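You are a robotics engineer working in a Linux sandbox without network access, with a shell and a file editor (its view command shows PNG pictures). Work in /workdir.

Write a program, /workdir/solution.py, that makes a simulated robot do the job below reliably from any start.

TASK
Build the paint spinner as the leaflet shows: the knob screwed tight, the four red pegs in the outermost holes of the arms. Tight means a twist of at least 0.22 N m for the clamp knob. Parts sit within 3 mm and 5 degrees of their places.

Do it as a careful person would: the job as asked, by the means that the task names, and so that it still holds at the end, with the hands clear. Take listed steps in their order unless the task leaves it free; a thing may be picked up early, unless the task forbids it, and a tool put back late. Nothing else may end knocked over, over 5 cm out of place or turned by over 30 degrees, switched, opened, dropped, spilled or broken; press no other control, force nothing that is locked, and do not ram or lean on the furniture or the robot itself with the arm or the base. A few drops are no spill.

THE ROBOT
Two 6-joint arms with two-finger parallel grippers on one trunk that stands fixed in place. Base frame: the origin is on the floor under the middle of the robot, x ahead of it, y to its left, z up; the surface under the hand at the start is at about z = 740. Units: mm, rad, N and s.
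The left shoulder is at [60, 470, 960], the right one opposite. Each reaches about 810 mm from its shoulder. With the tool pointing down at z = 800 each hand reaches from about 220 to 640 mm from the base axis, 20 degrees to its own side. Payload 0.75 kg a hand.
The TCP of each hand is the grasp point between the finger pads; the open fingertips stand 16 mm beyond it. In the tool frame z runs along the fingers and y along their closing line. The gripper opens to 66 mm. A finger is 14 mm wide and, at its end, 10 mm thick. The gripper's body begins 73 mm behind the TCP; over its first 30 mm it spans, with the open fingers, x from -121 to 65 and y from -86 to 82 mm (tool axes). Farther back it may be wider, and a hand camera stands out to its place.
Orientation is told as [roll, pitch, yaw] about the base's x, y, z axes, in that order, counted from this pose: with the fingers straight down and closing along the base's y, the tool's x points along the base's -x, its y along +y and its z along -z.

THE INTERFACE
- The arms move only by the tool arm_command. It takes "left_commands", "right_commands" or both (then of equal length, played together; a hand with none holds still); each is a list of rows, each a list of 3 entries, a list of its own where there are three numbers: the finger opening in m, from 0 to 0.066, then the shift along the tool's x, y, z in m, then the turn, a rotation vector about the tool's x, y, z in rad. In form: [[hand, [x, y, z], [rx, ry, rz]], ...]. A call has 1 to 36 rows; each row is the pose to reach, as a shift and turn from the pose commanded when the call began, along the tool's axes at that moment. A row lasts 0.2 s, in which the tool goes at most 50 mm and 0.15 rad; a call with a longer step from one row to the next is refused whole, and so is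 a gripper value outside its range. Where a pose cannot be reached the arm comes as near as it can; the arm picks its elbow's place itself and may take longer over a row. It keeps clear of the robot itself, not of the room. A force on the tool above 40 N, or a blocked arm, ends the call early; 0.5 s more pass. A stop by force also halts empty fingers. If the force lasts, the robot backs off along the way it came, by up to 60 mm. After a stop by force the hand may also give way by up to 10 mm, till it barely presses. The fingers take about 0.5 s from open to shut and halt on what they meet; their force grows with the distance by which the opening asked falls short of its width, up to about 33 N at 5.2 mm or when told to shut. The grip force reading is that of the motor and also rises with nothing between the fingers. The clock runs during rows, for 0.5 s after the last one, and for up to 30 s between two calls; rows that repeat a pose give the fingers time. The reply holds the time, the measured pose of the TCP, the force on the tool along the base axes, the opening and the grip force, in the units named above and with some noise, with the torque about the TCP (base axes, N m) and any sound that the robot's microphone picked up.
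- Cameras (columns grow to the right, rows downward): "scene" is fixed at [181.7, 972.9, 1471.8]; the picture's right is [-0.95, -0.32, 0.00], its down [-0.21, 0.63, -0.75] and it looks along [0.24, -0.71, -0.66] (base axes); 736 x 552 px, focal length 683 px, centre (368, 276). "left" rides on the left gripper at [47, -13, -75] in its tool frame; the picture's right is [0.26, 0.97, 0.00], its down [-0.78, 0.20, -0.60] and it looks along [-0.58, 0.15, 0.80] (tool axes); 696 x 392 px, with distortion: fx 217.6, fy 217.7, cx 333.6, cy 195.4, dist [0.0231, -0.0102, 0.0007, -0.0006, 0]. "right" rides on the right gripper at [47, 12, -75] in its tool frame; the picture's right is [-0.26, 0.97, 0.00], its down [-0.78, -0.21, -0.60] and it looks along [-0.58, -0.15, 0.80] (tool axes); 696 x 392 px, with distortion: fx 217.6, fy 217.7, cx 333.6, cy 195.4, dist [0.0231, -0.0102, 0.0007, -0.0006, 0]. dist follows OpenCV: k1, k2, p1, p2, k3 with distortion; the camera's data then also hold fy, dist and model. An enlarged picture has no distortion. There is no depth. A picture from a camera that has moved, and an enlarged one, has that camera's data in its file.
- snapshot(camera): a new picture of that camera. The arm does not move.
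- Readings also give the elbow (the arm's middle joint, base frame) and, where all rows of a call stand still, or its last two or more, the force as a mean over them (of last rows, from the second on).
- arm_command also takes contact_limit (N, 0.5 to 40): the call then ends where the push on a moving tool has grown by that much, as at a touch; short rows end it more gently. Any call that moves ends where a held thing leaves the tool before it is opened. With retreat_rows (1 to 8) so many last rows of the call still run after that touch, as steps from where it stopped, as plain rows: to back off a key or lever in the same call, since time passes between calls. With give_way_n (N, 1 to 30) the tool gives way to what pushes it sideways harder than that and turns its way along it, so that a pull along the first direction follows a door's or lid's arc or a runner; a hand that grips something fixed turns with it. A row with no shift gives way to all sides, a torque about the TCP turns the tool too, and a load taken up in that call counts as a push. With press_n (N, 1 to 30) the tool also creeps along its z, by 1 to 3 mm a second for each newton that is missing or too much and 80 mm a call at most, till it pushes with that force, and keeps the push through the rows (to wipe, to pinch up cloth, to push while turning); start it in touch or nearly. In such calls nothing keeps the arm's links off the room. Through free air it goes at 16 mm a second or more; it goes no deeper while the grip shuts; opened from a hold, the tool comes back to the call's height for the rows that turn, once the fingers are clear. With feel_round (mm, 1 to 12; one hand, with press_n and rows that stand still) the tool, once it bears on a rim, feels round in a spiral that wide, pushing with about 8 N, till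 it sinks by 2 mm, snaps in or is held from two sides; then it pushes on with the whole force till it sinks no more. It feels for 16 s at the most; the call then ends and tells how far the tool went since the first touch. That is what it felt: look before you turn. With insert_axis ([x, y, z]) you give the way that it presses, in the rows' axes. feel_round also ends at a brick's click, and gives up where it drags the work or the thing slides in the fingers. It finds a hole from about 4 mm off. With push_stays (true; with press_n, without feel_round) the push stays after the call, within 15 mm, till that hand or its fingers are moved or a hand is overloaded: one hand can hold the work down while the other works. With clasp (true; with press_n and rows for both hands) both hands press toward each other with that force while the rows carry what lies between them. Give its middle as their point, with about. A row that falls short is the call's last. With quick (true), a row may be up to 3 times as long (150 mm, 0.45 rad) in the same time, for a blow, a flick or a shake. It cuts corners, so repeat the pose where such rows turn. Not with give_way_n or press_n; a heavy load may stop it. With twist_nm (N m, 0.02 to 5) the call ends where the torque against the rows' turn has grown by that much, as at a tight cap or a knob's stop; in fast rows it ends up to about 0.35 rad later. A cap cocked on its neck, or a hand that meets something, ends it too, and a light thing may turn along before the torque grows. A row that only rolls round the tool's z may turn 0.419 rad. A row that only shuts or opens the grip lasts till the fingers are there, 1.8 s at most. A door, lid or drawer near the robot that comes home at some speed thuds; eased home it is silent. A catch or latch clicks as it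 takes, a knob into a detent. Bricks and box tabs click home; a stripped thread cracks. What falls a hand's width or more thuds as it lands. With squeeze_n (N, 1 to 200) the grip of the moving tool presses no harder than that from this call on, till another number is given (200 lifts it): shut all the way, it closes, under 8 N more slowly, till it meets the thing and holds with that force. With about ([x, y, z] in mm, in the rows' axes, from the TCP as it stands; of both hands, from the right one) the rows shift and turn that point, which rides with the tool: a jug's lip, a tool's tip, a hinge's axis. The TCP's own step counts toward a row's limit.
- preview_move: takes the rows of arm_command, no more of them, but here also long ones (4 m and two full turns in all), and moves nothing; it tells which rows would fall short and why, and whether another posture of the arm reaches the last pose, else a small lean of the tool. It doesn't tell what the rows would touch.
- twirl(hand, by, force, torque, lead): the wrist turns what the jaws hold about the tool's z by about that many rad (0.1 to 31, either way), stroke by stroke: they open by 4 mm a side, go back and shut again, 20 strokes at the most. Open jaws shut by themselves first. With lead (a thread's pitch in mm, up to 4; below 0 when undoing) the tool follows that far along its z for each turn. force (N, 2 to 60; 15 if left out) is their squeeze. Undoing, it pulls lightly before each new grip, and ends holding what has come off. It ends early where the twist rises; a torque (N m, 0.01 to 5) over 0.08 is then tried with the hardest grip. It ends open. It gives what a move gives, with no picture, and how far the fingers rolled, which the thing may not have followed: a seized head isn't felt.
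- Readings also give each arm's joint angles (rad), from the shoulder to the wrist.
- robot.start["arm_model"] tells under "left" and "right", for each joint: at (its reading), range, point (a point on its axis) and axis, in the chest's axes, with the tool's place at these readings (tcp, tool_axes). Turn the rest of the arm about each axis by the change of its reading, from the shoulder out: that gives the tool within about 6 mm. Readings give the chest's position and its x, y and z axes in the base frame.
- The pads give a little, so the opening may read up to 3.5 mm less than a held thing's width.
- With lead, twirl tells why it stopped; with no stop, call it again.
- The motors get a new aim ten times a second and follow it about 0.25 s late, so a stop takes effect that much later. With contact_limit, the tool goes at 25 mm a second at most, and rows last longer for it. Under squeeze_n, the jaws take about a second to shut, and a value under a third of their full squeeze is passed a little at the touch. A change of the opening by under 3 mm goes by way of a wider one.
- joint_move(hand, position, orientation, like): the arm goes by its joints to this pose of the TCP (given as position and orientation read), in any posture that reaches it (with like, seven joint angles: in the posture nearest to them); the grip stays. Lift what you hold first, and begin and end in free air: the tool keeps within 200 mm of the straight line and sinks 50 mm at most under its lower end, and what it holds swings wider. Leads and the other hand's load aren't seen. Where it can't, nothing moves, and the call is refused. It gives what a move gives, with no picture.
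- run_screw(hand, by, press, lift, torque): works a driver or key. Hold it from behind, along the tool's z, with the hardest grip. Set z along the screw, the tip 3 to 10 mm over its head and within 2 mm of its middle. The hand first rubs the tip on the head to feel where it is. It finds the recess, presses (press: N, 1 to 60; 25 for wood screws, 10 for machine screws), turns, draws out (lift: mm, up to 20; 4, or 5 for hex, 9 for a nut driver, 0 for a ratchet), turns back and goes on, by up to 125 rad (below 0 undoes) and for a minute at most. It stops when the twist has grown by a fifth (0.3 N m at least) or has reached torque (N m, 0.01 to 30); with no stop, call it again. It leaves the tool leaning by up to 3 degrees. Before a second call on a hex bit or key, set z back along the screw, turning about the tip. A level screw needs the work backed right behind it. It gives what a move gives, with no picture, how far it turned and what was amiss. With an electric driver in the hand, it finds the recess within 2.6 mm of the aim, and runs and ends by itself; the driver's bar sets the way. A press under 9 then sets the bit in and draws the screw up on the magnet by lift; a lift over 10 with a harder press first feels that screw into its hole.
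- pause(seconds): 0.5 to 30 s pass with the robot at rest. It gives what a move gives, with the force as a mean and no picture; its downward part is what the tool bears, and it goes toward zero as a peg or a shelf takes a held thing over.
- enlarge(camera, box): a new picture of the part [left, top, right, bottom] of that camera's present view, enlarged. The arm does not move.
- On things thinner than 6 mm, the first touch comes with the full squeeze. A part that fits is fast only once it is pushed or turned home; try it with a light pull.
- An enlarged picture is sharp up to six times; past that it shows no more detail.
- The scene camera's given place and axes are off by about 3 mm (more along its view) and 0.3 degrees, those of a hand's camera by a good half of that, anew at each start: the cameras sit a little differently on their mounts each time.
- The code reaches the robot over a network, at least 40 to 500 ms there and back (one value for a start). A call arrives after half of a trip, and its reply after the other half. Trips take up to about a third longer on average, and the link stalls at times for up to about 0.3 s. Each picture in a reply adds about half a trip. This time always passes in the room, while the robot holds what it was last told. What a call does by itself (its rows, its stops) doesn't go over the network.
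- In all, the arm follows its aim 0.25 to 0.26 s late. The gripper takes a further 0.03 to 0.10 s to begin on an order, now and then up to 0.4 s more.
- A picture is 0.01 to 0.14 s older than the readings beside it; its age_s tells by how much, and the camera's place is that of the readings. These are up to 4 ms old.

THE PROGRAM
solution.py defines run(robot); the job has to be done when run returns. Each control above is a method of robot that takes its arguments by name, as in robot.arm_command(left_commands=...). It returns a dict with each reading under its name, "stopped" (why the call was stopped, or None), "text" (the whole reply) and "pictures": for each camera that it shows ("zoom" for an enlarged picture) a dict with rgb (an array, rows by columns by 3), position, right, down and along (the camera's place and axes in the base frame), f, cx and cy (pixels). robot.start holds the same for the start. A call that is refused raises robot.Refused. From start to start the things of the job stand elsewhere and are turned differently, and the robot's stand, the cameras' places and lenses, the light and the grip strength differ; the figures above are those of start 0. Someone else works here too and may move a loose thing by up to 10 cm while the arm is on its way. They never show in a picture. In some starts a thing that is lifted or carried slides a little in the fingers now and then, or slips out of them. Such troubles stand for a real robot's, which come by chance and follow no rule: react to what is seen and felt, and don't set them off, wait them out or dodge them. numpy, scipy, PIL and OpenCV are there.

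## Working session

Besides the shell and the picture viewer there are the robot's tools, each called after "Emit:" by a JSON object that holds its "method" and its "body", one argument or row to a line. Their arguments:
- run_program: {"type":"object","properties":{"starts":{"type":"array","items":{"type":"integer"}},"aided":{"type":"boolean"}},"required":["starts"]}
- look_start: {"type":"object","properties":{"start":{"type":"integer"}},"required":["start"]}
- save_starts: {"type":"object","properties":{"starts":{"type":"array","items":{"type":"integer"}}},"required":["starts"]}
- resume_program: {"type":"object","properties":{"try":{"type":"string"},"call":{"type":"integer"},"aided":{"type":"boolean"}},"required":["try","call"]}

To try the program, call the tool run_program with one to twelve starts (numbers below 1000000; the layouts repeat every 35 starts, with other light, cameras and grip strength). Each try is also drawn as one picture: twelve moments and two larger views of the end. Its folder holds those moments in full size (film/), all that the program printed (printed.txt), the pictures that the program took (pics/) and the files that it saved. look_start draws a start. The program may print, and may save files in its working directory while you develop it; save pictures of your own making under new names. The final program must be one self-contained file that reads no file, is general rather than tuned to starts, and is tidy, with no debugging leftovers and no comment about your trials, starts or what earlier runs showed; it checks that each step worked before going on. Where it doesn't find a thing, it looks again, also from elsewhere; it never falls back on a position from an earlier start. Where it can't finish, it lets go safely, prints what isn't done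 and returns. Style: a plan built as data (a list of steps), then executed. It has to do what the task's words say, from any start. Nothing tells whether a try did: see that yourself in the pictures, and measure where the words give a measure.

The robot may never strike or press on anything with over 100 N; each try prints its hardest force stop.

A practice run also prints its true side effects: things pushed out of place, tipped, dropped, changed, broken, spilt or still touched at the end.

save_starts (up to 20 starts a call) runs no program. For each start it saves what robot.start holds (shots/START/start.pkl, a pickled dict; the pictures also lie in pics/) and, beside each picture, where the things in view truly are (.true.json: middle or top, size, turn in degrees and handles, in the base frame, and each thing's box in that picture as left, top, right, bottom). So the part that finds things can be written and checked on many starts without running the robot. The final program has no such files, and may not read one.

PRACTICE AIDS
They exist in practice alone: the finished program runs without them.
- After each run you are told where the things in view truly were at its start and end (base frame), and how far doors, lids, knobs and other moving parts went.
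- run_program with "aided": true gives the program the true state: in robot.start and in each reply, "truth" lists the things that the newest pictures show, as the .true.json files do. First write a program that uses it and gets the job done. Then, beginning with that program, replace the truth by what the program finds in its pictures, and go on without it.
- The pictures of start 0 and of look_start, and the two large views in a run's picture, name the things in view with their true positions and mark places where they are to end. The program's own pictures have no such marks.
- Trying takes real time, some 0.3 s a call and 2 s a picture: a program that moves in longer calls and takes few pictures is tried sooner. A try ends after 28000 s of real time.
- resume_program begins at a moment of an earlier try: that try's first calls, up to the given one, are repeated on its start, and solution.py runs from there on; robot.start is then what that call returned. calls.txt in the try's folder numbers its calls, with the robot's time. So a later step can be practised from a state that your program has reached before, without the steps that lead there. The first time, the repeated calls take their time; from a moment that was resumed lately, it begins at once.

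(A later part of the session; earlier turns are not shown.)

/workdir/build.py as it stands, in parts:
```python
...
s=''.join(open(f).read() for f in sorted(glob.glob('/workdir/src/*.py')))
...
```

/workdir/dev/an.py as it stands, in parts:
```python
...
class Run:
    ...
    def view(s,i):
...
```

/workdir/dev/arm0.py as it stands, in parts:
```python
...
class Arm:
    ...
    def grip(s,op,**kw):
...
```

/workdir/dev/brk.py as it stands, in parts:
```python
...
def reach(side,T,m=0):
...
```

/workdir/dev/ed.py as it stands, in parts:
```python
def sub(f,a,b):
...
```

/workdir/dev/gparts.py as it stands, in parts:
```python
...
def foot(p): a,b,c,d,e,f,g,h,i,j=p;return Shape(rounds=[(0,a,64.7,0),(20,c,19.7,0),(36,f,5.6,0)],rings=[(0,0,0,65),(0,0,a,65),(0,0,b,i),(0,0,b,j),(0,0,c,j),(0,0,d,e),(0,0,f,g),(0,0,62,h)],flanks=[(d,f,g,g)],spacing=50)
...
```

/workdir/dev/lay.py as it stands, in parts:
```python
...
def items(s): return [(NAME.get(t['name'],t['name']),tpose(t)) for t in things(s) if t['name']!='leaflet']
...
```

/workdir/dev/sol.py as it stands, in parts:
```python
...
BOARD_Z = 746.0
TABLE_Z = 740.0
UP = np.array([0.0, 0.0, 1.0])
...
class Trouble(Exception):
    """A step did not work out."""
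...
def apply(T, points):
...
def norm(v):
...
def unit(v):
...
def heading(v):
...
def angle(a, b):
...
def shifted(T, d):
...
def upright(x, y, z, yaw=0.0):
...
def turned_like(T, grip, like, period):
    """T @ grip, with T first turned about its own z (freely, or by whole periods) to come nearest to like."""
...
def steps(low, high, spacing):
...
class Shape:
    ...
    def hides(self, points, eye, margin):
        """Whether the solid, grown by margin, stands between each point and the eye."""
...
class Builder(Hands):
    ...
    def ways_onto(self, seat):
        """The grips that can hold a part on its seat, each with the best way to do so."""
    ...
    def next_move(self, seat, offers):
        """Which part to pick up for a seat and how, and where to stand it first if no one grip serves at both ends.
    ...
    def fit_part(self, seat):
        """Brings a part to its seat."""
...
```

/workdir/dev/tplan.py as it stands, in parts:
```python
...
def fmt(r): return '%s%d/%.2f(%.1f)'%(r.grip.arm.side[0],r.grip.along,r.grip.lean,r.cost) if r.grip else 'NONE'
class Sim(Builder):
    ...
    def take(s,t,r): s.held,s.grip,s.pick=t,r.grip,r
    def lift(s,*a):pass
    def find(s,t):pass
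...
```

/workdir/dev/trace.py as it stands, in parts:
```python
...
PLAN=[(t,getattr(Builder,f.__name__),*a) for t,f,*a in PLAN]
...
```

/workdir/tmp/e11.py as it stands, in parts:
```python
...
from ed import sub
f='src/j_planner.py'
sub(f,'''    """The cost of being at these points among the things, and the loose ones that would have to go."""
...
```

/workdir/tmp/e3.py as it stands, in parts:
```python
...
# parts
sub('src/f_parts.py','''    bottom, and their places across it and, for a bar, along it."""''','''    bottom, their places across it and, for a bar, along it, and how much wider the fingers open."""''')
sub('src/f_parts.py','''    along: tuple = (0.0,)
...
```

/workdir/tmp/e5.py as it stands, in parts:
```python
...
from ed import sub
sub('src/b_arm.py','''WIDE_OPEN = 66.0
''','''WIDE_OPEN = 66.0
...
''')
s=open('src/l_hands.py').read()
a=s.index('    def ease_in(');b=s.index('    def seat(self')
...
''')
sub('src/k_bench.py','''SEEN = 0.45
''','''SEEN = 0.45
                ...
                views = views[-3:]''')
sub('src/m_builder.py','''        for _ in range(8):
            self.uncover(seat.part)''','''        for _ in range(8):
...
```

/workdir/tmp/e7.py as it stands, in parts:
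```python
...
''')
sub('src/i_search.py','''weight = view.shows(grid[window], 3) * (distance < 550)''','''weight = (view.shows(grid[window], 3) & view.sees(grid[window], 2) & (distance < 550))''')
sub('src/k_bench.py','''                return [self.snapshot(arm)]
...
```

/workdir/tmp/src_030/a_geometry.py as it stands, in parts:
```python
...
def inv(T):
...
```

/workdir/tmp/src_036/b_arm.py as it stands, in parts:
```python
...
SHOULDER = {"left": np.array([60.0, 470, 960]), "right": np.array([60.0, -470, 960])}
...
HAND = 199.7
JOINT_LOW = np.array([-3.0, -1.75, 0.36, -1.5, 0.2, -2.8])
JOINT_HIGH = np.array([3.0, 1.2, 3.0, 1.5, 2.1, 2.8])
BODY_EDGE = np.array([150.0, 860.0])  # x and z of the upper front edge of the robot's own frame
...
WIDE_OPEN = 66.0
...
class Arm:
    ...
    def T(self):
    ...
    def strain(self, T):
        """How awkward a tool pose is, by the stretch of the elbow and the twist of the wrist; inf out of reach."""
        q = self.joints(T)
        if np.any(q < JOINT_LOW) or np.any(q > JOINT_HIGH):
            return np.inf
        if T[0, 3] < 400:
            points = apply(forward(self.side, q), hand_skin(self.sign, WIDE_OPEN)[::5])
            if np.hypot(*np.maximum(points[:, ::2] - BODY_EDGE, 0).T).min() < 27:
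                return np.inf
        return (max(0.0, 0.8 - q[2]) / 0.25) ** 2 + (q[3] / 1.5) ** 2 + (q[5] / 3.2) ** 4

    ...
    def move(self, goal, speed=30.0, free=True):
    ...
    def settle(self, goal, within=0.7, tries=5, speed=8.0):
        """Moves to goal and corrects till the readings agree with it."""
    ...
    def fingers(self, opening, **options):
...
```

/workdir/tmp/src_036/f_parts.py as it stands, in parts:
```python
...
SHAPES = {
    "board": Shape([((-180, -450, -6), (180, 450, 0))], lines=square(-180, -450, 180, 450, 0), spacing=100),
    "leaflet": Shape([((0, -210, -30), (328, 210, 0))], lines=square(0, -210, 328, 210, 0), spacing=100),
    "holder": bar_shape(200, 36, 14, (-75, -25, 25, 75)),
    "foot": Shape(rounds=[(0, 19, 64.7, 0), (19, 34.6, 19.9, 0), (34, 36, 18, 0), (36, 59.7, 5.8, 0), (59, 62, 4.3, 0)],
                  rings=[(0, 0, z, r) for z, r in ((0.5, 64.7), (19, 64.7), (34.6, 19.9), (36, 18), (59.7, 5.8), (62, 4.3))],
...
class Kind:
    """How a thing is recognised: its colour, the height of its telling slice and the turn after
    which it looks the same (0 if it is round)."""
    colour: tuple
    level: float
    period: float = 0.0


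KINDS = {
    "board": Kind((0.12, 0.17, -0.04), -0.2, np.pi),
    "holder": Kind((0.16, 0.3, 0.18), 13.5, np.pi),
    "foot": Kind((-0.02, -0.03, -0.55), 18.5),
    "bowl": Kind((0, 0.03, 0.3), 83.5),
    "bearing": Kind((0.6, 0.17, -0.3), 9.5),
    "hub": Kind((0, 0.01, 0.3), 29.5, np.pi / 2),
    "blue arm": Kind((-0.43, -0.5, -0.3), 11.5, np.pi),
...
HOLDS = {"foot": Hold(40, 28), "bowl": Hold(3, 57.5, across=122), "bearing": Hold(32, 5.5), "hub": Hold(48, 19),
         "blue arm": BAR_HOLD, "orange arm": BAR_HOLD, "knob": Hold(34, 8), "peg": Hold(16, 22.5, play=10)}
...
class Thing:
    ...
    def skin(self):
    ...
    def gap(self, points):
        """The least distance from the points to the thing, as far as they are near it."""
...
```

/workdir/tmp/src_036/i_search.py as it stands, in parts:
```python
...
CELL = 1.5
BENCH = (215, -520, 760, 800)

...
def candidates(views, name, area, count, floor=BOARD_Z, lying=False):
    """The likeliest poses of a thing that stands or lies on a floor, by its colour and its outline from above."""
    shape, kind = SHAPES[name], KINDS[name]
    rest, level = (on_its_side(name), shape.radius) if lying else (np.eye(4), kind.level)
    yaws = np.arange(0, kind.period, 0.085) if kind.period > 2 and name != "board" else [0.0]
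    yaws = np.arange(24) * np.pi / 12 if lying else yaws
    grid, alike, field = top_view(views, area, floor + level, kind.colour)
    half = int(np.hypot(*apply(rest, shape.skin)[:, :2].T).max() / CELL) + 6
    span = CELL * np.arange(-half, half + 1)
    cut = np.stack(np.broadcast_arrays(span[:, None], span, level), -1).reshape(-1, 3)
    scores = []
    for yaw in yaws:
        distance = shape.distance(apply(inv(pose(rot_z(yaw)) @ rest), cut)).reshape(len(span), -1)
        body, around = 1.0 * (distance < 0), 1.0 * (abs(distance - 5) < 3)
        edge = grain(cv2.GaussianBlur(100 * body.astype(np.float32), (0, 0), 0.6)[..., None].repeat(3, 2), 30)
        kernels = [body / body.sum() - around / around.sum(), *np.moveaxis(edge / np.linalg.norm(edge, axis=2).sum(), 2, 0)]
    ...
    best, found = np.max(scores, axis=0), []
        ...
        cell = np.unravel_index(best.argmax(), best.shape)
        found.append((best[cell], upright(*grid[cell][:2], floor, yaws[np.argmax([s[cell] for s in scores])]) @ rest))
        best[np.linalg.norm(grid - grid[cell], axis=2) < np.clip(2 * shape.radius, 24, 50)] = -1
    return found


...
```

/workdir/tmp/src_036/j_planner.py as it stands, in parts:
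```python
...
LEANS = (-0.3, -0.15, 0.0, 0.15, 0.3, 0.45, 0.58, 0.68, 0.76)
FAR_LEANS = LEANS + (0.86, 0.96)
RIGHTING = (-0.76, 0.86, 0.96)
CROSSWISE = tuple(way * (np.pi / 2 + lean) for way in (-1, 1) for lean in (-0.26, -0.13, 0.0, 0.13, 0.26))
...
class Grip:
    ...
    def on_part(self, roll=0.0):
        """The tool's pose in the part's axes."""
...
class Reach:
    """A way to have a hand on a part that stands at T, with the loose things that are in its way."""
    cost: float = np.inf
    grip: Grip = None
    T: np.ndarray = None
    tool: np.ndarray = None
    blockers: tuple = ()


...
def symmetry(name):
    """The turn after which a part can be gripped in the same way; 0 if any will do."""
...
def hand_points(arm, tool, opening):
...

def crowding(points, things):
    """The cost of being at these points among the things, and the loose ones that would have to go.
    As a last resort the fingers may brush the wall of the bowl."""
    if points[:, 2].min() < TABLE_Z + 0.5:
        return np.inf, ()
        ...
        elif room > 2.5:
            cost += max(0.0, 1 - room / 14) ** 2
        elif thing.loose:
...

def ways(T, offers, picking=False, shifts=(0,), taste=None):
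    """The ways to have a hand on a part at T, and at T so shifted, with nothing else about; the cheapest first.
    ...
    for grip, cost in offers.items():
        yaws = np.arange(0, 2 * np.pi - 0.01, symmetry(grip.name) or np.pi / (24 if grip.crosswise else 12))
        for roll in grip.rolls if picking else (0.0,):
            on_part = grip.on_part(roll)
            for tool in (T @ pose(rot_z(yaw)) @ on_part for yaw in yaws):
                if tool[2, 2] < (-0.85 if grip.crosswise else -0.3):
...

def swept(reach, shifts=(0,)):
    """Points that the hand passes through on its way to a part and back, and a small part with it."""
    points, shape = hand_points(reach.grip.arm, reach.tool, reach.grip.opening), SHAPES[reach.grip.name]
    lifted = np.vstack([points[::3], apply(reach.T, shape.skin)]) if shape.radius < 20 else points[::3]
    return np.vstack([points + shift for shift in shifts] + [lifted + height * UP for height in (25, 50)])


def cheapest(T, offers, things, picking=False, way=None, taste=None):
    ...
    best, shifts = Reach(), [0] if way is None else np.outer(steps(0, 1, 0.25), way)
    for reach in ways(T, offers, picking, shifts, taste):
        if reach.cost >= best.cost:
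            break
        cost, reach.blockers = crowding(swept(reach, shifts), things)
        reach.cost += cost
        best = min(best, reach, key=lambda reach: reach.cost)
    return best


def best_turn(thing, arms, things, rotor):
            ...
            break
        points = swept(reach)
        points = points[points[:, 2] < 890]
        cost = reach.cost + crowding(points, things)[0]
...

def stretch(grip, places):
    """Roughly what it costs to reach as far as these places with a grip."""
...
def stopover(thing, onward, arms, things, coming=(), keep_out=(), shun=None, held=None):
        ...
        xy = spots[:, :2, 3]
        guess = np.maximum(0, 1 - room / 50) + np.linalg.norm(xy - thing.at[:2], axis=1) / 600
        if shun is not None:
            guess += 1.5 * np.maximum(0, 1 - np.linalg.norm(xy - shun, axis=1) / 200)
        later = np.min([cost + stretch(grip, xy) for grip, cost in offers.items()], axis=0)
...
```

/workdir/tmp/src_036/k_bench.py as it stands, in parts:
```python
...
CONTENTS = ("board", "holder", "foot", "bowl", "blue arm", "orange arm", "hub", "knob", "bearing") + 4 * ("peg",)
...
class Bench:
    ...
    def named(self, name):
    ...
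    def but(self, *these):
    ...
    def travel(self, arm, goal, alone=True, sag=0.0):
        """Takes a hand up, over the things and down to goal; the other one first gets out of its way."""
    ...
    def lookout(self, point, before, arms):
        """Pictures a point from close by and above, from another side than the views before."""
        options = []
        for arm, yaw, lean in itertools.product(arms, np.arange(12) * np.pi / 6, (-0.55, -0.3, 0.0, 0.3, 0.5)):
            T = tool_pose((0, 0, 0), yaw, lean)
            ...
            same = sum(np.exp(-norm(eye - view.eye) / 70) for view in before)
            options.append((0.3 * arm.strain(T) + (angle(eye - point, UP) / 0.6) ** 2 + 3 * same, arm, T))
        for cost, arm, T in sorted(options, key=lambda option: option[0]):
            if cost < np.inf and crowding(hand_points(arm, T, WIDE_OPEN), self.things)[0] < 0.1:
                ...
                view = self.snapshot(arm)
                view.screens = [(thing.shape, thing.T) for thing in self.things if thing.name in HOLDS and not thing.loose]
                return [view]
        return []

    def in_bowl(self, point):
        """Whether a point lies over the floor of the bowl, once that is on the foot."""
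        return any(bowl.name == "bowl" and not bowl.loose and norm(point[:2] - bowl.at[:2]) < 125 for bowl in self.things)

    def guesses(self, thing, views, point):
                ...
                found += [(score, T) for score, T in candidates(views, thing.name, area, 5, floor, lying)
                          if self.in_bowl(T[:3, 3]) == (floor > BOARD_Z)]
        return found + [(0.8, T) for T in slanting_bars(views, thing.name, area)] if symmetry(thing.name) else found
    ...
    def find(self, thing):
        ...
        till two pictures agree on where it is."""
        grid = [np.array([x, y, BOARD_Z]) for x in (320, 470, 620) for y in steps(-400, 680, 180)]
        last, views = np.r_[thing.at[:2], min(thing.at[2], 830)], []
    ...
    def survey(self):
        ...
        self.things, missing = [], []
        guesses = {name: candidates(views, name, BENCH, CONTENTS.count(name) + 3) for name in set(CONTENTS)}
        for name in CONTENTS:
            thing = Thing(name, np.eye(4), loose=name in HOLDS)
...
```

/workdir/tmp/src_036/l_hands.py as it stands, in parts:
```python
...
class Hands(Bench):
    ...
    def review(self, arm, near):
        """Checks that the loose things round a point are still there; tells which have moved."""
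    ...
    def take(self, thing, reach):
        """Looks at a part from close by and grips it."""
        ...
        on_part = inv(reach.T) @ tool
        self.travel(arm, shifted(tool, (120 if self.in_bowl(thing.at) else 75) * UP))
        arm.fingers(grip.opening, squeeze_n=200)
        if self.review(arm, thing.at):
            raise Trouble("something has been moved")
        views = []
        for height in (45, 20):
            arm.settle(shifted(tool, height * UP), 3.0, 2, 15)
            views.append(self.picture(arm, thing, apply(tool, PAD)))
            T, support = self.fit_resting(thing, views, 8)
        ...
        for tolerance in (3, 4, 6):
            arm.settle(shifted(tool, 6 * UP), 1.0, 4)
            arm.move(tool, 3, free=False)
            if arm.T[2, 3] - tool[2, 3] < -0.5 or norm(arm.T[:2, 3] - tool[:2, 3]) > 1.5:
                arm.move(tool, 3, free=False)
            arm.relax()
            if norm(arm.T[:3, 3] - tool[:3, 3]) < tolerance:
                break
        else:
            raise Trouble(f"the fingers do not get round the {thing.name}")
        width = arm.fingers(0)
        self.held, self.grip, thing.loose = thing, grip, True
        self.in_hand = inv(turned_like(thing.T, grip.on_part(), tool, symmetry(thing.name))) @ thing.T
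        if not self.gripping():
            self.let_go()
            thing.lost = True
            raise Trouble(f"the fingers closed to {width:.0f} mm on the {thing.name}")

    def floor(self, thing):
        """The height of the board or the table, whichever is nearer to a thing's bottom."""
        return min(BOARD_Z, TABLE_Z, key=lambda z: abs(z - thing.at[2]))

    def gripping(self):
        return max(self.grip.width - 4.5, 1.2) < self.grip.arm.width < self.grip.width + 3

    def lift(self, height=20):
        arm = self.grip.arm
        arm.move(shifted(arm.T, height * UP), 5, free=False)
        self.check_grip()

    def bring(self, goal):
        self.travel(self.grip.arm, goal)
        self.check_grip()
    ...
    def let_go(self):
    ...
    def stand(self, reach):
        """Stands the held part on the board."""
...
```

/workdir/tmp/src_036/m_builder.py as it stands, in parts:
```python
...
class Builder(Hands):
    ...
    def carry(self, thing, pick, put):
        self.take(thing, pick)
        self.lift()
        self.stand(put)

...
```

```bash
cd /workdir
cat dev/ed.py dev/extra.py; cat dev/trace.py; cat src/g_fit.py | sed -n 1,95p
```

```text
def sub(f,a,b):
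    f='/workdir/'+f;s=open(f).read();assert s.count(a)==1,(f,a,s.count(a));open(f,'w').write(s.replace(a,b))


# ---- dev: time cap and creep log
ALLOWANCE=3100.0
import sys as _sys
_creep=Arm.creep;_CR=[]
def _cr(self,shift,axes):
    L=_sys._getframe(1).f_locals;T0=self.T;_creep(self,shift,axes);went=(self.T[:3,3]-T0[:3,3])@axes
    bl=[t['tilt'] for t in (_R[0].truth or []) if 'blue' in t['name']]
    _log('   creep off %5.2f %5.2f %5.2f dip %5.2f'%(*L['off'],L['dip']),'want %5.2f %5.2f %5.2f'%tuple(shift),'went %5.2f %5.2f %5.2f'%tuple(went),'w %.1f'%self.width,'CLEAR'*int(L['clear']),'TOUCH'*L['touches'],'BACK'*int(L['backing']),*bl)
    _CR.append((_R[0].n,L['look'],L['off'],L['dip'],shift,went,axes,self.q,self.lead,L['touches'],L['backing'],L['clear']));_pk.dump(_CR,open('creep.pkl','wb'))
Arm.creep=_cr


# ---- dev tracing
np.set_printoptions(precision=1,suppress=True,linewidth=200)
_T0=_time.time();_depth=[0];_R=[None];_FITS=[]
def _show(x):
    if isinstance(x,Thing): return '%s%s'%(x.name,x.at.round())
    if isinstance(x,Reach): return '%s%d/%.2f(%.1f)@%s'%(x.grip.arm.side[0],x.grip.along,x.grip.lean,x.cost,x.T[:2,3].round()) if x.grip else 'NONE'
    if isinstance(x,Seat): return x.part+str(x.at)
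    if isinstance(x,(float,np.floating)): return '%.2f'%x
    if isinstance(x,(bool,np.bool_,int)): return str(x)
    return ''
_OUT=[]
def _log(*a):
    if not _OUT: _OUT.append(open('trace.txt','w'))
    print('%4d %4.0f'%(_R[0].n,_R[0].t),' '*_depth[0],*a,file=_OUT[0],flush=True)
def _wrap(cls,name,after=None):
    f=getattr(cls,name)
    def g(self,*a,**k):
        if not after: _log(name,*[s for s in map(_show,a) if s])
        _depth[0]+=1
        try: r=f(self,*a,**k)
        except Trouble as e:
            if not getattr(e,'told',0): e.told=1;_log('TROUBLE',e)
            raise
        finally: _depth[0]-=1
        if after: _log(name,after(self,r,*a))
        return r
    setattr(cls,name,g)
def _truth(name,at):
    name=name.replace('spindle','foot').replace('collar','bowl');t=[t for t in (_R[0].truth or []) if name.split()[0] in t['name'] and ('holder' in t['name'])==(name=='holder')]
    if not t: return None
    return min(t,key=lambda t:norm(np.array(t['centre'][:2])-at[:2]))
def _err(name,T):
    t=_truth(name,T[:3,3])
    if not t or name in('board','leaflet'): return ''
    c=apply(T,(0,0,SHAPES[name.replace('collar','bowl')].skin[:,2].max()/2))
    return 'err%s t%.0f'%(c-t['centre'],t['tilt'])
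_fit=fit
def fit(views,shape,guess,*a,**k):
    T,s=_fit(views,shape,guess,*a,**k);name=([n for n in SHAPES if SHAPES[n] is shape] or ['?'])[0]
    _FITS.append((_R[0].n,name,guess,T,s,[getattr(v,'n',0) for v in views]))
    if _VERB[0] and name!='?': _log('  fit',name,'%.2f'%s,'d',T[:3,3]-guess[:3,3],'tilt %.1f'%np.degrees(angle(T[:3,2],UP)),_err(name,T))
    return T,s
_VERB=[0];_vinit=View.__init__
def _vi(self,*a): _vinit(self,*a);self.n=_R[0].n
View.__init__=_vi
for _n in('find','take','stand','seat','put_aside','slide','fit_part','tighten','make_room','look_at_rotor','check_seated','screw','line_up','empty_holes','free_hand','ease_in','lookout','push_rotor'): _wrap(Builder,_n)
def _surveyed(s,r):
    _VERB[0]=1;_pk.dump([(a.offsets,a.flex,a.mount) for a in s.arms],open('calib.pkl','wb'))
    return 'cpu %.0f '%_time.process_time()+' '.join(map(_show,s.things))
_wrap(Builder,'survey',_surveyed)
_sits=sits
def sits(T,target):
    r=_sits(T,target);_log('sits',r,(inv(target)@T)[:3,3],'tilt %.1f'%np.degrees(angle(T[:3,2],target[:3,2])));return r
_wrap(Builder,'lower',lambda s,r,tool,*a:'off %s F %s w %.1f'%(s.grip.arm.T[:3,3]-tool[:3,3],s.grip.arm.force,s.grip.arm.width))
_wrap(Builder,'roll',lambda s,r,by,*a:'%.2f of %.2f M %s z %.1f %s'%(r,by,s.worker.reply[s.worker.side+'_moment'][2],s.worker.T[2,3],(s.worker.stopped or '')[:20]))
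_wrap(Builder,'seen_on',lambda s,r,seat,thing,view,target:'%s colour %.2f'%(r,view.redness(target)))
_move=Arm.move
def _mv(self,goal,speed=30.0,free=True):
    T0=self.T;_move(self,goal,speed,free)
    if speed==1.5: _log('   step',goal[:3,3]-T0[:3,3],'went',self.T[:3,3]-T0[:3,3],'w %.1f'%self.width)
Arm.move=_mv
PLAN=[(t,getattr(Builder,f.__name__),*a) for t,f,*a in PLAN]
_run=run
def run(robot):
    _R[0]=robot=Recorder(robot)
    try: _run(robot)
    except Exception: print(_tb.format_exc()[-900:]);_log(_tb.format_exc())
    finally: _log('END cpu %.0f real %.0f rss %d'%(_time.process_time(),_time.time()-_T0,__import__('resource').getrusage(0).ru_maxrss/1000));robot.save();_pk.dump(_FITS,open('fits.pkl','wb'))


# ---------------------------------------------------------------- fitting a shape to pictures

def outline(view, shape, T, others, spacing=4.0):
    """The edge points of a shape that a view can show (its own axes), their pixels and their normals there."""
    scale = view.scale(T[:3, 3])
    points, along = shape.edges(apply(inv(T), view.eye), max(0.6, spacing / scale))
    places = apply(T, points)
    seen = view.shows(places, max(2.0, 0.7 * scale)) & view.sees(places, 0.5, others)
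    pixels = view.project(places[seen])
    step = view.project(places[seen] + 0.1 * along[seen] @ T[:3, :3].T) - pixels
    return points[seen], pixels, step[:, ::-1] * (1, -1) / (np.linalg.norm(step, axis=1, keepdims=True) + 1e-9)


def shrunk(view, factor):
    """The picture, smoothed and made smaller by a whole factor."""
    image = view.rgb[:view.size[1] // factor * factor, :view.size[0] // factor * factor].astype(np.float32)
    return cv2.GaussianBlur(cv2.resize(image, None, fx=1 / factor, fy=1 / factor, interpolation=cv2.INTER_AREA), (0, 0), 0.7)


def sweep(views, shape, T, reach, turn, pivot, others):
    """The turn about the pivot's z, up to turn, and the level shift, up to reach, that fit the pictures best."""
    scales = [view.scale(T[:3, 3]) for view in views]
    pitch = max(1.0, 1.3 / max(scales), reach / 22)
    shifts = np.array(list(itertools.product(steps(-reach, reach, pitch), repeat=2)))
    factors = [max(1, int(scale * pitch / 1.5)) for scale in scales]
    grains = [cv2.GaussianBlur(grain(shrunk(v, k)), (0, 0), 1.0) for v, k in zip(views, factors)]
    best = (-np.inf, T, np.zeros(3))
    lever = np.linalg.norm(apply(inv(pivot), shape.skin)[:, :2], axis=1).max()
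    for yaw in steps(-turn, turn, 1.5 * pitch / lever):
        turned, score, count = T @ pivot @ pose(rot_z(yaw)) @ inv(pivot), np.zeros(len(shifts)), 0
        for view, factor, field in zip(views, factors, grains):
            points, pixels, normals = outline(view, shape, turned, others, 3.0 * factor)
            if len(points):
                moves = np.array([view.project(apply(turned, points) + d) - pixels for d in np.eye(3)[:2]])
                found = sample(field, (pixels + np.tensordot(shifts, moves, 1) + 0.5) / factor - 0.5)
                score += found[..., 0] @ (normals[:, 0] ** 2 - normals[:, 1] ** 2) + found[..., 1] @ (2 * normals.prod(1))
                count += len(points)
        score = score / (count + 10) - 0.02 * (shifts ** 2).sum(1) / reach ** 2
        if score.max() > best[0]:
            best = (score.max(), turned, np.r_[shifts[score.argmax()], 0])
    return best[1:]


def edge_offsets(image, pixels, normals, window):
    """How far along each normal the likeliest edge lies, and whether there is one."""
    along = np.arange(-window - 1, window + 1.01, 0.5)
    lines = pixels[:, None] + along[None, :, None] * normals[:, None]
    profile = sum(sample(image, lines + k * normals[:, None, ::-1] * (1, -1)) for k in (-1, 0, 1)) / 3
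    slope = np.linalg.norm(profile[:, 2:] - profile[:, :-2], axis=2)
    before, here, after = slope[:, :-2], slope[:, 1:-1], slope[:, 2:]
    merit = (here >= before) * (here > after) * (here > 3.5) * np.minimum(here, 25) ** 0.7
    merit = merit * np.exp(-0.5 * (along[2:-2] / (0.6 * window)) ** 2)
    pick = np.arange(len(pixels)), merit.argmax(1)
    bend = np.minimum(before[pick] - 2 * here[pick] + after[pick], -1e-6)
    return along[2:-2][pick[1]] + 0.25 * (before[pick] - after[pick]) / bend, merit.max(1) > 0


def fit(views, shape, guess, spread, others=(), reach=4.0, turn=0.0, pivot=np.eye(4)):
    """Fits a shape's edges to the views; gives its pose and the share of the edges that were found.

    spread tells how far the guess may be off, along and about the axes of pivot, a pose on the shape.
    All views but the last may be shifted a little as a whole, as a camera's place is not known exactly.
    """
    start, shift = sweep(views, shape, guess, reach, turn, pivot, others)
    T = shifted(start, shift)
    scales = [view.scale(T[:3, 3]) for view in views]
    play = [0.3 * scale + 0.002 * view.focal[0] for view, scale in zip(views[:-1], scales)] + [0.01]
    stiffness = 1 / np.r_[spread, np.repeat(play, 2)] ** 2
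    slips, support = np.zeros((len(views), 2)), 0.0
    for window in (2.5, 1.8, 1.2, 0.8, 0.6, 0.6):
        off = inv(start @ pivot) @ T @ pivot
        H, g = np.diag(stiffness), -stiffness * np.r_[off[:3, 3], rotvec(off), slips.ravel()]
        near = []
        for k, (view, scale) in enumerate(zip(views, scales)):
            factor = max(1, int(window * scale / 4))
            points, pixels, normals = outline(view, shape, T, others)
            if len(points) < 6:
                continue
            width = max(window * scale / factor, 1.2 + window / 2)
            miss, found = edge_offsets(shrunk(view, factor), (pixels + slips[k] + 0.5) / factor - 0.5, normals, width)
            miss = miss * factor
            J = np.zeros((len(points), len(g)))
            for j, x in enumerate(0.01 * np.eye(6)):
                J[:, j] = ((view.project(apply(nudged(T @ pivot, x) @ inv(pivot), points)) - pixels) * normals).sum(1) / 0.01
            J[:, 6 + 2 * k:8 + 2 * k] = normals
            weight = found / (1 + (miss / (0.4 * width * factor)) ** 2) / max(0.4, 0.15 * scale) ** 2 * min(1, 40 / len(points))
            H, g = H + J.T @ (weight[:, None] * J), g + J.T @ (weight * miss)
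            near.append(found & (abs(miss) < max(0.8, 0.35 * scale)))
        if sum(map(len, near)) < 15:
            return guess, 0.0
        x = np.linalg.solve(H, g)
        T, slips, support = nudged(T @ pivot, x) @ inv(pivot), slips + x[6:].reshape(-1, 2), np.concatenate(near).mean()
    return T, support
```

```bash
cd /workdir; cat > tmp/e6.py <<'E'
import sys;sys.path.insert(0,'dev')
from ed import sub
# reach
sub('src/b_arm.py','-1.5, 0.2, -2.8])','-1.5, 0.14, -2.8])')
sub('src/b_arm.py','[3.0, 1.2, 3.0,','[3.0, 1.21, 3.0,')
sub('src/b_arm.py','return (max(0.0, 0.8 - q[2]) / 0.25) ** 2 + (q[3] / 1.5) ** 2 + (q[5] / 3.2) ** 4',
 'straight = (max(0.0, 0.8 - q[2]) / 0.25) ** 2 + (max(0.0, 0.3 - q[4]) / 0.15) ** 2\n        return straight + (q[3] / 1.5) ** 2 + (q[5] / 3.2) ** 4')
sub('src/b_arm.py','"""How awkward a tool pose is, by the stretch of the elbow and the twist of the wrist; inf out of reach."""',
 '"""How awkward a tool pose is, by the stretch of the arm and the twist of the wrist; inf out of reach."""')
sub('src/j_planner.py','LEANS + (0.86, 0.96)\nRIGHT','LEANS + (0.83, 0.9, 0.96)\nRIGHT')
sub('src/j_planner.py','''        yaws = np.arange(0, 2 * np.pi - 0.01, symmetry(grip.name) or np.pi / (24 if grip.crosswise else 12))
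''','''        yaws = np.arange(0, 2 * np.pi - 0.01, symmetry(grip.name) or np.pi / (24 if grip.crosswise else 12))
        if T[2, 2] > 0.9 and not symmetry(grip.name):
            yaws += heading((T[:3, 3] - SHOULDER[grip.arm.side]) @ T[:3, :3])
''')
# beside the bowl
sub('src/j_planner.py','''    """A way to have a hand on a part that stands at T, with the loose things that are in its way."""
    cost: float = np.inf
    grip: Grip = None
    T: np.ndarray = None
    tool: np.ndarray = None
    blockers: tuple = ()
''','''    """A way to have a hand on a part that stands at T, with the loose things that are in its way,
    and how far the part has to be drawn out from beside the bowl, if at all."""
    cost: float = np.inf
    grip: Grip = None
    T: np.ndarray = None
    tool: np.ndarray = None
    blockers: tuple = ()
    out: np.ndarray = None

    @property
    def rise(self):
        """The way from the part to one mm higher, by which the hand comes: plumb, or along the fingers."""
        return UP if self.out is None else self.tool[:3, 2] / min(self.tool[2, 2], -0.6)
''')
sub('src/j_planner.py','def crowding(points, things):','def crowding(points, things, care=1.0):')
sub('src/j_planner.py','''    As a last resort the fingers may brush the wall of the bowl."""''','''    Nearness to the bowl counts care times; as a last resort the fingers may brush its wall."""''')
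sub('src/j_planner.py','cost += max(0.0, 1 - room / 14) ** 2','cost += max(0.0, 1 - room / 14) ** 2 * (care if thing.name == "bowl" else 1)')
sub('src/j_planner.py','''def swept(reach, shifts=(0,)):
    """Points that the hand passes through on its way to a part and back, and a small part with it."""
    points, shape = hand_points(reach.grip.arm, reach.tool, reach.grip.opening), SHAPES[reach.grip.name]
    lifted = np.vstack([points[::3], apply(reach.T, shape.skin)]) if shape.radius < 20 else points[::3]
    return np.vstack([points + shift for shift in shifts] + [lifted + height * UP for height in (25, 50)])
''','''def way_out(skin, things):
    """How far a part that lies close to the bowl, or under its edge, must be drawn away to be lifted; None if not at all."""
    for bowl in things:
        if bowl.name == "bowl" and not bowl.loose and skin[:, 2].min() < bowl.at[2] - 5:
            apart = (skin[skin[:, 2] < bowl.at[2] + 80] - bowl.at) * (1, 1, 0)
            nearest = apart[np.linalg.norm(apart, axis=1).argmin()]
            if norm(nearest) < 140:
                return (142 - norm(nearest)) * unit(nearest)
    return None


def swept(reach, shifts=(0,)):
    """Points that the hand passes through on its way to a part and back, and those that the part does."""
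    hand, shape = hand_points(reach.grip.arm, reach.tool, reach.grip.opening), SHAPES[reach.grip.name]
    part, back = apply(reach.T, shape.skin), [25 * UP, 50 * UP]
    if reach.out is not None:
        back = [reach.out + height * UP for height in (6, 25, 50)]
        shifts = [height * reach.rise for height in (0, 10, 25, 50, 85, 120)]
    elif shape.radius > 20:
        part = hand[:1]
    return np.vstack([hand + shift for shift in shifts] + [hand[::3] + way for way in back]), np.vstack([part + way for way in back])
''')
sub('src/j_planner.py','''    for reach in ways(T, offers, picking, shifts, taste):
        if reach.cost >= best.cost:
            break
        cost, reach.blockers = crowding(swept(reach, shifts), things)
        reach.cost += cost
''','''    for reach in ways(T, offers, picking, shifts, taste):
        if reach.cost >= best.cost:
            break
        reach.out = way_out(apply(T, SHAPES[reach.grip.name].skin), things) if picking else None
        hand, part = swept(reach, shifts)
        costs, blockers = zip(crowding(hand, things, 4 if picking else 1), crowding(part, things))
        reach.cost, reach.blockers = reach.cost + sum(costs), tuple(dict.fromkeys(sum(blockers, ())))
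''')
sub('src/j_planner.py','''        points = swept(reach)
        points = points[''','''        points = np.vstack(swept(reach))
        points = points[''')
sub('src/j_planner.py','''        guess = np.maximum(0, 1 - room / 50) + np.linalg.norm(xy - thing.at[:2], axis=1) / 600
''','''        guess = np.maximum(0, 1 - room / 50) + np.linalg.norm(xy - thing.at[:2], axis=1) / 600
        guess += np.maximum(0, 1 - inland(spots[:, :3, 3], board) / 110)
''')
sub('src/j_planner.py','''def stretch(grip, places):''','''def inland(points, board):
    """How far points are from the near edge of the board, which is that of the table too."""
    return apply(inv(board.T), points)[..., 0] - board.shape.skin[:, 0].min()


def stretch(grip, places):''')
# take
sub('src/l_hands.py','''        self.travel(arm, shifted(tool, (120 if self.in_bowl(thing.at) else 75) * UP))
        arm.fingers(grip.opening, squeeze_n=200)
        if self.review(arm, thing.at):
            raise Trouble("something has been moved")
        views = []
        for height in (45, 20):
            arm.settle(shifted(tool, height * UP), 3.0, 2, 15)
''','''        hand = hand_points(arm, tool, WIDE_OPEN)
        first = next((height for height in (75, 95, 120) if not self.in_bowl(thing.at)
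                      and all(other.gap(hand + height * reach.rise) > 18 for other in self.but(thing))), 120)
        self.travel(arm, shifted(tool, first * reach.rise))
        arm.fingers(grip.opening, squeeze_n=200)
        if self.review(arm, thing.at):
            raise Trouble("something has been moved")
        if first > 75:
            arm.settle(shifted(tool, (first - 10) * reach.rise), 2.0, 3)
        views = []
        for height in (45, 20):
            arm.settle(shifted(tool, height * reach.rise), 3.0, 2, 15 if first == 75 else 8)
''')
sub('src/l_hands.py','''            arm.settle(shifted(tool, 6 * UP), 1.0, 4)
            arm.move(tool, 3, free=False)
            if arm.T''','''            arm.settle(shifted(tool, 6 * reach.rise), 1.0, 4)
            arm.move(tool, 3, free=False)
            if arm.T''')
sub('src/l_hands.py','''            if norm(arm.T[:3, 3] - tool[:3, 3]) < tolerance:
                break
        else:
            raise Trouble(f"the fingers do not get round the {thing.name}")
        width = arm.fingers(0)
        self.held, self.grip, thing.loose = thing, grip, True
        self.in_hand = inv(turned_like(thing.T, grip.on_part(), tool, symmetry(thing.name))) @ thing.T
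        if not self.gripping():
            self.let_go()
            thing.lost = True
            raise Trouble(f"the fingers closed to {width:.0f} mm on the {thing.name}")
''','''            if norm(arm.T[:3, 3] - tool[:3, 3]) < tolerance:
                arm.fingers(0)
                break
        self.grip, thing.loose = grip, True
        if not self.gripping():
            thing.lost = True
            arm.fingers(grip.opening)
            arm.move(shifted(arm.T, 45 * reach.rise), 8, free=False)
            raise Trouble(f"the fingers do not get hold of the {thing.name}")
        self.held = thing
        self.in_hand = inv(turned_like(thing.T, grip.on_part(), tool, symmetry(thing.name))) @ thing.T

    def pick_up(self, thing, reach):
        """Takes a part and lifts it; it is kept low till it is clear of the bowl and of the table's edge."""
        arm, board = reach.grip.arm, self.named("board")
        self.take(thing, reach)
        if reach.out is not None:
            arm.move(shifted(arm.T, reach.out + 3 * UP), 3, free=False)
        self.lift()
        part = apply(arm.T @ self.in_hand, thing.shape.skin)
        load, inward = np.vstack([hand_points(arm, arm.T, arm.width), part]), board.T[:3, 0]
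        shifts = np.arange(10, 90 - inland(part.mean(0), board), 10)
        free = list(itertools.takewhile(lambda by: all(other.gap(load + by * inward) > 9 for other in self.but(thing)), shifts))
        if free and arm.strain(shifted(arm.T, free[-1] * inward)) < np.inf:
            arm.move(shifted(arm.T, free[-1] * inward), 8)
''')
sub('src/m_builder.py','''        self.take(thing, pick)
        self.lift()
        self.stand(put)''','''        self.pick_up(thing, pick)
        self.stand(put)''')
sub('src/m_builder.py','''                self.take(thing, pick)
                self.lift()
''','''                self.pick_up(thing, pick)
''')
# looking
sub('src/k_bench.py','''            options.append((0.3 * arm.strain(T) + (angle(eye - point, UP) / 0.6) ** 2 + 3 * same, arm, T))
''','''            hidden = any(shape.hides(apply(inv(at), [point + 10 * UP]), apply(inv(at), eye), 5)[0]
                         for shape, at in spinner if shape is SHAPES["bowl"])
            options.append((0.3 * arm.strain(T) + (angle(eye - point, UP) / 0.6) ** 2 + 3 * same + 4 * hidden, arm, T))
''')
sub('src/k_bench.py','''        options = []
        for arm, yaw, lean''','''        options, spinner = [], [(thing.shape, thing.T) for thing in self.things if thing.name in HOLDS and not thing.loose]
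        for arm, yaw, lean''')
sub('src/k_bench.py','''                view.screens = [(thing.shape, thing.T) for thing in self.things if thing.name in HOLDS and not thing.loose]
''','''                view.screens = spinner
''')
sub('src/k_bench.py','''    def in_bowl(self, point):
        """Whether a point lies over the floor of the bowl, once that is on the foot."""
        return any(bowl.name == "bowl" and not bowl.loose and norm(point[:2] - bowl.at[:2]) < 125 for bowl in self.things)
''','''    def from_bowl(self, point):
        """How far a point is from the axis of the bowl, once that is on the foot."""
        bowls = [bowl for bowl in self.things if bowl.name == "bowl" and not bowl.loose]
        return min((norm(point[:2] - bowl.at[:2]) for bowl in bowls), default=np.inf)

    def in_bowl(self, point):
        return self.from_bowl(point) < 125 and point[2] > BOARD_Z + 18
''')
sub('src/k_bench.py','''if self.in_bowl(T[:3, 3]) == (floor > BOARD_Z)]''','''if (self.in_bowl(T[:3, 3]) if floor > BOARD_Z else self.from_bowl(T[:3, 3]) > 95)]''')
sub('src/k_bench.py','''for x in (320, 470, 620) for y in steps(-400, 680, 180)]''','''for x in (320, 485, 650) for y in steps(-450, 680, 190)]''')
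sub('src/k_bench.py','''        guesses = {name: candidates(views, name, BENCH, CONTENTS.count(name) + 3) for name in set(CONTENTS)}
''','''        guesses = {name: candidates(views, name, BENCH, CONTENTS.count(name) + (45 if KINDS[name].shiny else 3))
                   for name in set(CONTENTS)}
''')
sub('src/i_search.py','BENCH = (215, -520, 760, 800)','BENCH = (215, -620, 810, 800)')
sub('src/i_search.py','''        found.append((best[cell], upright(*grid[cell][:2], floor, yaws[np.argmax([s[cell] for s in scores])]) @ rest))
''','''        T = upright(*grid[cell][:2], floor, yaws[np.argmax([score[cell] for score in scores])]) @ rest
        found.append((max(best[cell], 0.75 + 0.1 * best[cell]) if kind.shiny else best[cell], T))
''')
sub('src/f_parts.py','''    """How a thing is recognised: its colour, the height of its telling slice and the turn after
    which it looks the same (0 if it is round)."""''','''    """How a thing is recognised: its colour, the height of its telling slice, the turn after which it
    looks the same (0 if it is round), and whether it mirrors its surroundings, so that colour tells little."""''')
sub('src/f_parts.py','''    period: float = 0.0
''','''    period: float = 0.0
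    shiny: bool = False
''')
sub('src/f_parts.py','29.5, np.pi / 2)','29.5, np.pi / 2, shiny=True)')
E
python tmp/e6.py && ./build.py dev/rec.py dev/trace.py && sed -i 's/    def lift(s,\*a):pass/    def pick_up(s,t,r): s.take(t,r)/' dev/tplan.py && (python dev/tplan.py 27 1 3 6 11 > tmp/p1.txt & python dev/tplan.py 14 17 26 29 30 > tmp/p2.txt; wait; cat tmp/p1.txt tmp/p2.txt)
```

```text
27 19 37s slide 178 l0/0.00(0.0) 
     [338. 181.] ['l0.15 s29 a88 j2.2', 'l0.15 s29 a89 j1.4', 'l0.15 s29 a88 j1.7', 'l0.15 s29 a85 j2.1']
1 19 20s aside bowl l0/0.00(0.0)>l0/0.00(0.0); slide 204 l0/0.45(0.5) 
     [455. 192.] ['l0.15 s29 a84 j1.1', 'l0.15 s29 a86 j1.8', 'l-0.15 s15 a87 j1.0', 'l-0.15 s15 a89 j1.7']
3 16 25s slide 159 l0/0.00(0.0) 
     [382. 232.] ['l0.15 s29 a81 j2.2', 'l0.15 s29 a89 j1.4', 'l0.15 s29 a89 j1.8', 'l0.15 s29 a79 j2.0']
6 17 45s aside peg l0/0.00(0.0)>l0/0.00(0.0); slide 131 l0/0.00(0.0) 
     [403. 217.] ['l0.00 s22 a84 j1.2', 'l0.15 s29 a85 j2.1', 'l0.30 s36 a78 j2.0', 'l0.15 s29 a75 j1.8']
11 21 24s aside bowl l0/0.00(0.0)>l0/0.00(0.0); slide 235 l0/0.45(0.6) 
     [441. 202.] ['l0.15 s29 a83 j2.0', 'l0.15 s29 a88 j1.0', 'l-0.15 s15 a86 j1.5', 'l0.15 s29 a89 j1.5']
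14 18 42s  
     [387. 181.] ['l-0.15 s15 a84 j1.2', 'l0.15 s29 a80 j2.1', 'l0.00 s22 a88 j1.6', 'l-0.15 s15 a88 j1.5']
17 17 18s aside hub l0/0.00(0.0)>l0/0.00(0.0); aside peg l0/0.00(0.0)>l0/0.00(0.0); slide 221 l0/0.00(0.0); stage orange r55/-0.58(3.3)>r55/-0.58(0.2) 
     [328. 250.] ['l0.00 s22 a87 j1.7', 'l0.00 s22 a88 j2.4', 'l-0.30 s9 a88 j2.3', 'l0.15 s28 a74 j2.0']
26 20 36s aside bearing l0/0.45(0.6)>l0/0.45(0.1); slide 80 l0/0.00(0.0) 
     [441. 197.] ['l0.15 s29 a86 j1.0', 'l0.00 s22 a89 j1.9', 'l0.15 s29 a89 j1.6', 'l-0.15 s16 a87 j1.3']
29 15 18s aside peg l0/0.00(0.0)>l0/0.00(0.0); slide 47 l0/0.00(0.0) 
     [463. 200.] ['l0.15 s29 a89 j0.9', 'l0.00 s22 a79 j1.6', 'l-0.15 s15 a87 j1.7', 'l0.30 s36 a79 j1.5']
30 16 14s aside bearing l0/0.00(0.0)>l0/0.00(0.0); slide 116 l0/0.00(0.0) 
     [331. 262.] ['l0.00 s22 a78 j1.7', 'l0.15 s29 a84 j2.4', 'l0.15 s29 a82 j2.1', 'l-0.15 s15 a87 j2.0']
```

```bash
cd /workdir; python - <<'E'
import sys;sys.path.insert(0,'dev')
from ed import sub
sub('src/j_planner.py','part = hand[:1]','part = part[:0]')
sub('src/j_planner.py','if points[:, 2].min() < TABLE_Z + 0.5:','if np.any(points[:, 2] < TABLE_Z + 0.5):')
E
./build.py dev/rec.py dev/trace.py; cat > dev/tnear.py <<'E'
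import sys;sys.path.insert(0,'dev')
from tplan import *
rng=np.random.default_rng(int(sys.argv[1]))
for k in map(int,sys.argv[2:]):
    s=Sim(k)
    for title,f,*a in PLAN[:3]: getattr(s,f.__name__)(*a)
    bowl=s.named('bowl');print('layout',k,bowl.at)
    for step in PLAN[3:8]:
        seat=step[2];th=s.named(seat.part);T0=th.T.copy();ends=s.ways_onto(seat);offers={g:e.cost for g,e in ends.items()};out=[]
        for _ in range(4):
            rad=rng.uniform(*{'hub':(150,165),'bearing':(120,150),'knob':(122,150)}.get(seat.part,(110,190)))
            a=rng.uniform(-2.2,1.0);p=bowl.at[:2]+rad*np.array([np.cos(a),np.sin(a)]);th.T=upright(*p,BOARD_Z,rng.uniform(0,6.28))
            if min(t.gap(th.skin+UP) for t in s.but(th))<0 or inland(th.at,s.named('board'))<15: continue
            t0=time.time()
            try:
                _,pick,stop=s.next_move(seat,offers);h=swept(pick)[0]
                out.append('r%d a%d %s gap %.0f out %d%s%s %.0fs'%(rad,np.degrees(a),fmt(pick),bowl.gap(h),norm(pick.out) if pick.out is not None else 0,' stop'*bool(stop),' B'*len(pick.blockers),time.time()-t0))
            except Trouble as e: out.append('r%d a%d FAIL %.0fs'%(rad,np.degrees(a),time.time()-t0))
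        print('  ',seat.part,' | '.join(out),flush=True)
        th.T=T0;s.fit_part(seat)
E
(timeout 280 python dev/tnear.py 1 30 8 > tmp/p1.txt & timeout 280 python dev/tnear.py 2 29 20 > tmp/p2.txt; wait; cat tmp/p1.txt tmp/p2.txt)
```

```text
layout 30 [331. 262. 768.]
   bearing r135 a48 l0/0.58(3.4) gap 9 out 22 7s | r148 a-68 l0/0.45(5.9) gap 10 out 9 B 9s | r144 a-51 l0/0.45(2.9) gap 8 out 13 8s | r120 a12 l0/0.90(12.4) gap -1 out 37 stop 8s
   hub r154 a18 l0/0.30(0.8) gap 14 out 10 2s | r154 a-37 l0/-0.30(0.9) gap 9 out 11 2s
   blue arm r186 a6 FAIL 22s | r132 a-96 l80/-0.30(12.3) gap 8 out 20 B 27s | r172 a-13 FAIL 13s
   orange arm r114 a-8 l80/-0.30(3.3) gap 12 out 71 11s | r150 a-32 l55/-0.30(1.7) gap 16 out 26 1s
   knob r126 a24 l0/0.68(5.4) gap 3 out 32 9s | r144 a-90 l0/0.45(1.3) gap 14 out 14 2s | r127 a-111 l0/0.90(4.9) gap 3 out 31 stop 8s | r146 a34 l0/0.45(1.3) gap 16 out 12 2s
layout 8 [411. 217. 768.]
   bearing r128 a-124 l0/0.58(5.1) gap 3 out 29 8s | r141 a27 l0/0.45(1.9) gap 13 out 16 2s | r126 a-8 FAIL 6s | r148 a-98 l0/0.45(1.8) gap 17 out 9 2s
   hub r163 a-48 l0/0.00(9.1) gap 2 out 2 5s | r150 a-2 l0/0.15(3.2) gap 3 out 15 5s | r162 a36 l0/-0.30(0.5) gap 12 out 3 2s | r153 a14 l0/0.30(0.9) gap 12 out 12 2s
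   blue arm r176 a-114 l30/-0.15(0.6) gap 9 out 13 0s | r110 a-77 l-80/-0.15(24.3) gap -1 out 67 B B 14s
   orange arm r179 a-10 l-30/-0.15(11.5) gap -1 out 0 6s | r137 a-26 r-80/0.76(6.0) gap 12 out 15 stop B 22s
   knob r149 a-81 r0/0.58(1.7) gap 10 out 8 stop 8s | r124 a-78 r0/0.83(7.4) gap 4 out 34 stop B 9s | r141 a-102 l0/0.45(1.3) gap 11 out 17 2s | r133 a-4 FAIL 6s
layout 29 [463. 200. 768.]
   bearing r127 a-71 r0/0.96(12.6) gap -1 out 30 stop 10s | r122 a-16 FAIL 3s | r125 a-115 l0/0.83(9.2) gap 2 out 32 stop 10s | r139 a-22 FAIL 2s
   hub r156 a-3 FAIL 3s | r155 a-91 r0/0.45(0.5) gap 17 out 10 stop 7s | r157 a37 l0/-0.30(0.8) gap 11 out 8 2s
   blue arm 
   orange arm r137 a-30 r-80/0.83(6.2) gap 35 out 21 stop 12s
   knob r124 a-118 l0/0.90(5.3) gap 4 out 33 stop 12s | r134 a38 l0/0.45(5.9) gap 6 out 23 B 8s | r132 a52 l0/0.58(3.1) gap 7 out 26 10s | r143 a-51 FAIL 3s
layout 20 [335. 190. 768.]
   bearing r125 a-92 r0/0.83(9.7) gap 2 out 32 stop 16s | r122 a-43 FAIL 7s | r138 a-33 l0/-0.30(10.0) gap 1 out 19 6s
   hub r161 a-20 l0/-0.30(0.9) gap 12 out 4 2s | r157 a50 l0/0.30(0.6) gap 17 out 8 2s | r160 a-24 l0/-0.30(1.2) gap 11 out 6 2s | r154 a43 l0/0.30(0.6) gap 13 out 11 2s
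   blue arm r111 a-71 FAIL 29s | r176 a-105 l-55/0.00(2.0) gap 8 out 10 9s | r188 a-44 l30/0.15(0.7) gap 9 out 50 0s
   orange arm r159 a-73 l55/0.00(2.4) gap 22 out 46 7s
   knob r137 a15 l0/0.45(1.8) gap 9 out 21 6s | r127 a-42 l0/-0.30(10.3) gap -1 out 31 8s | r147 a32 l0/0.45(1.2) gap 13 out 11 2s | r123 a53 l0/0.96(5.5) gap 3 out 35 stop 8s
```

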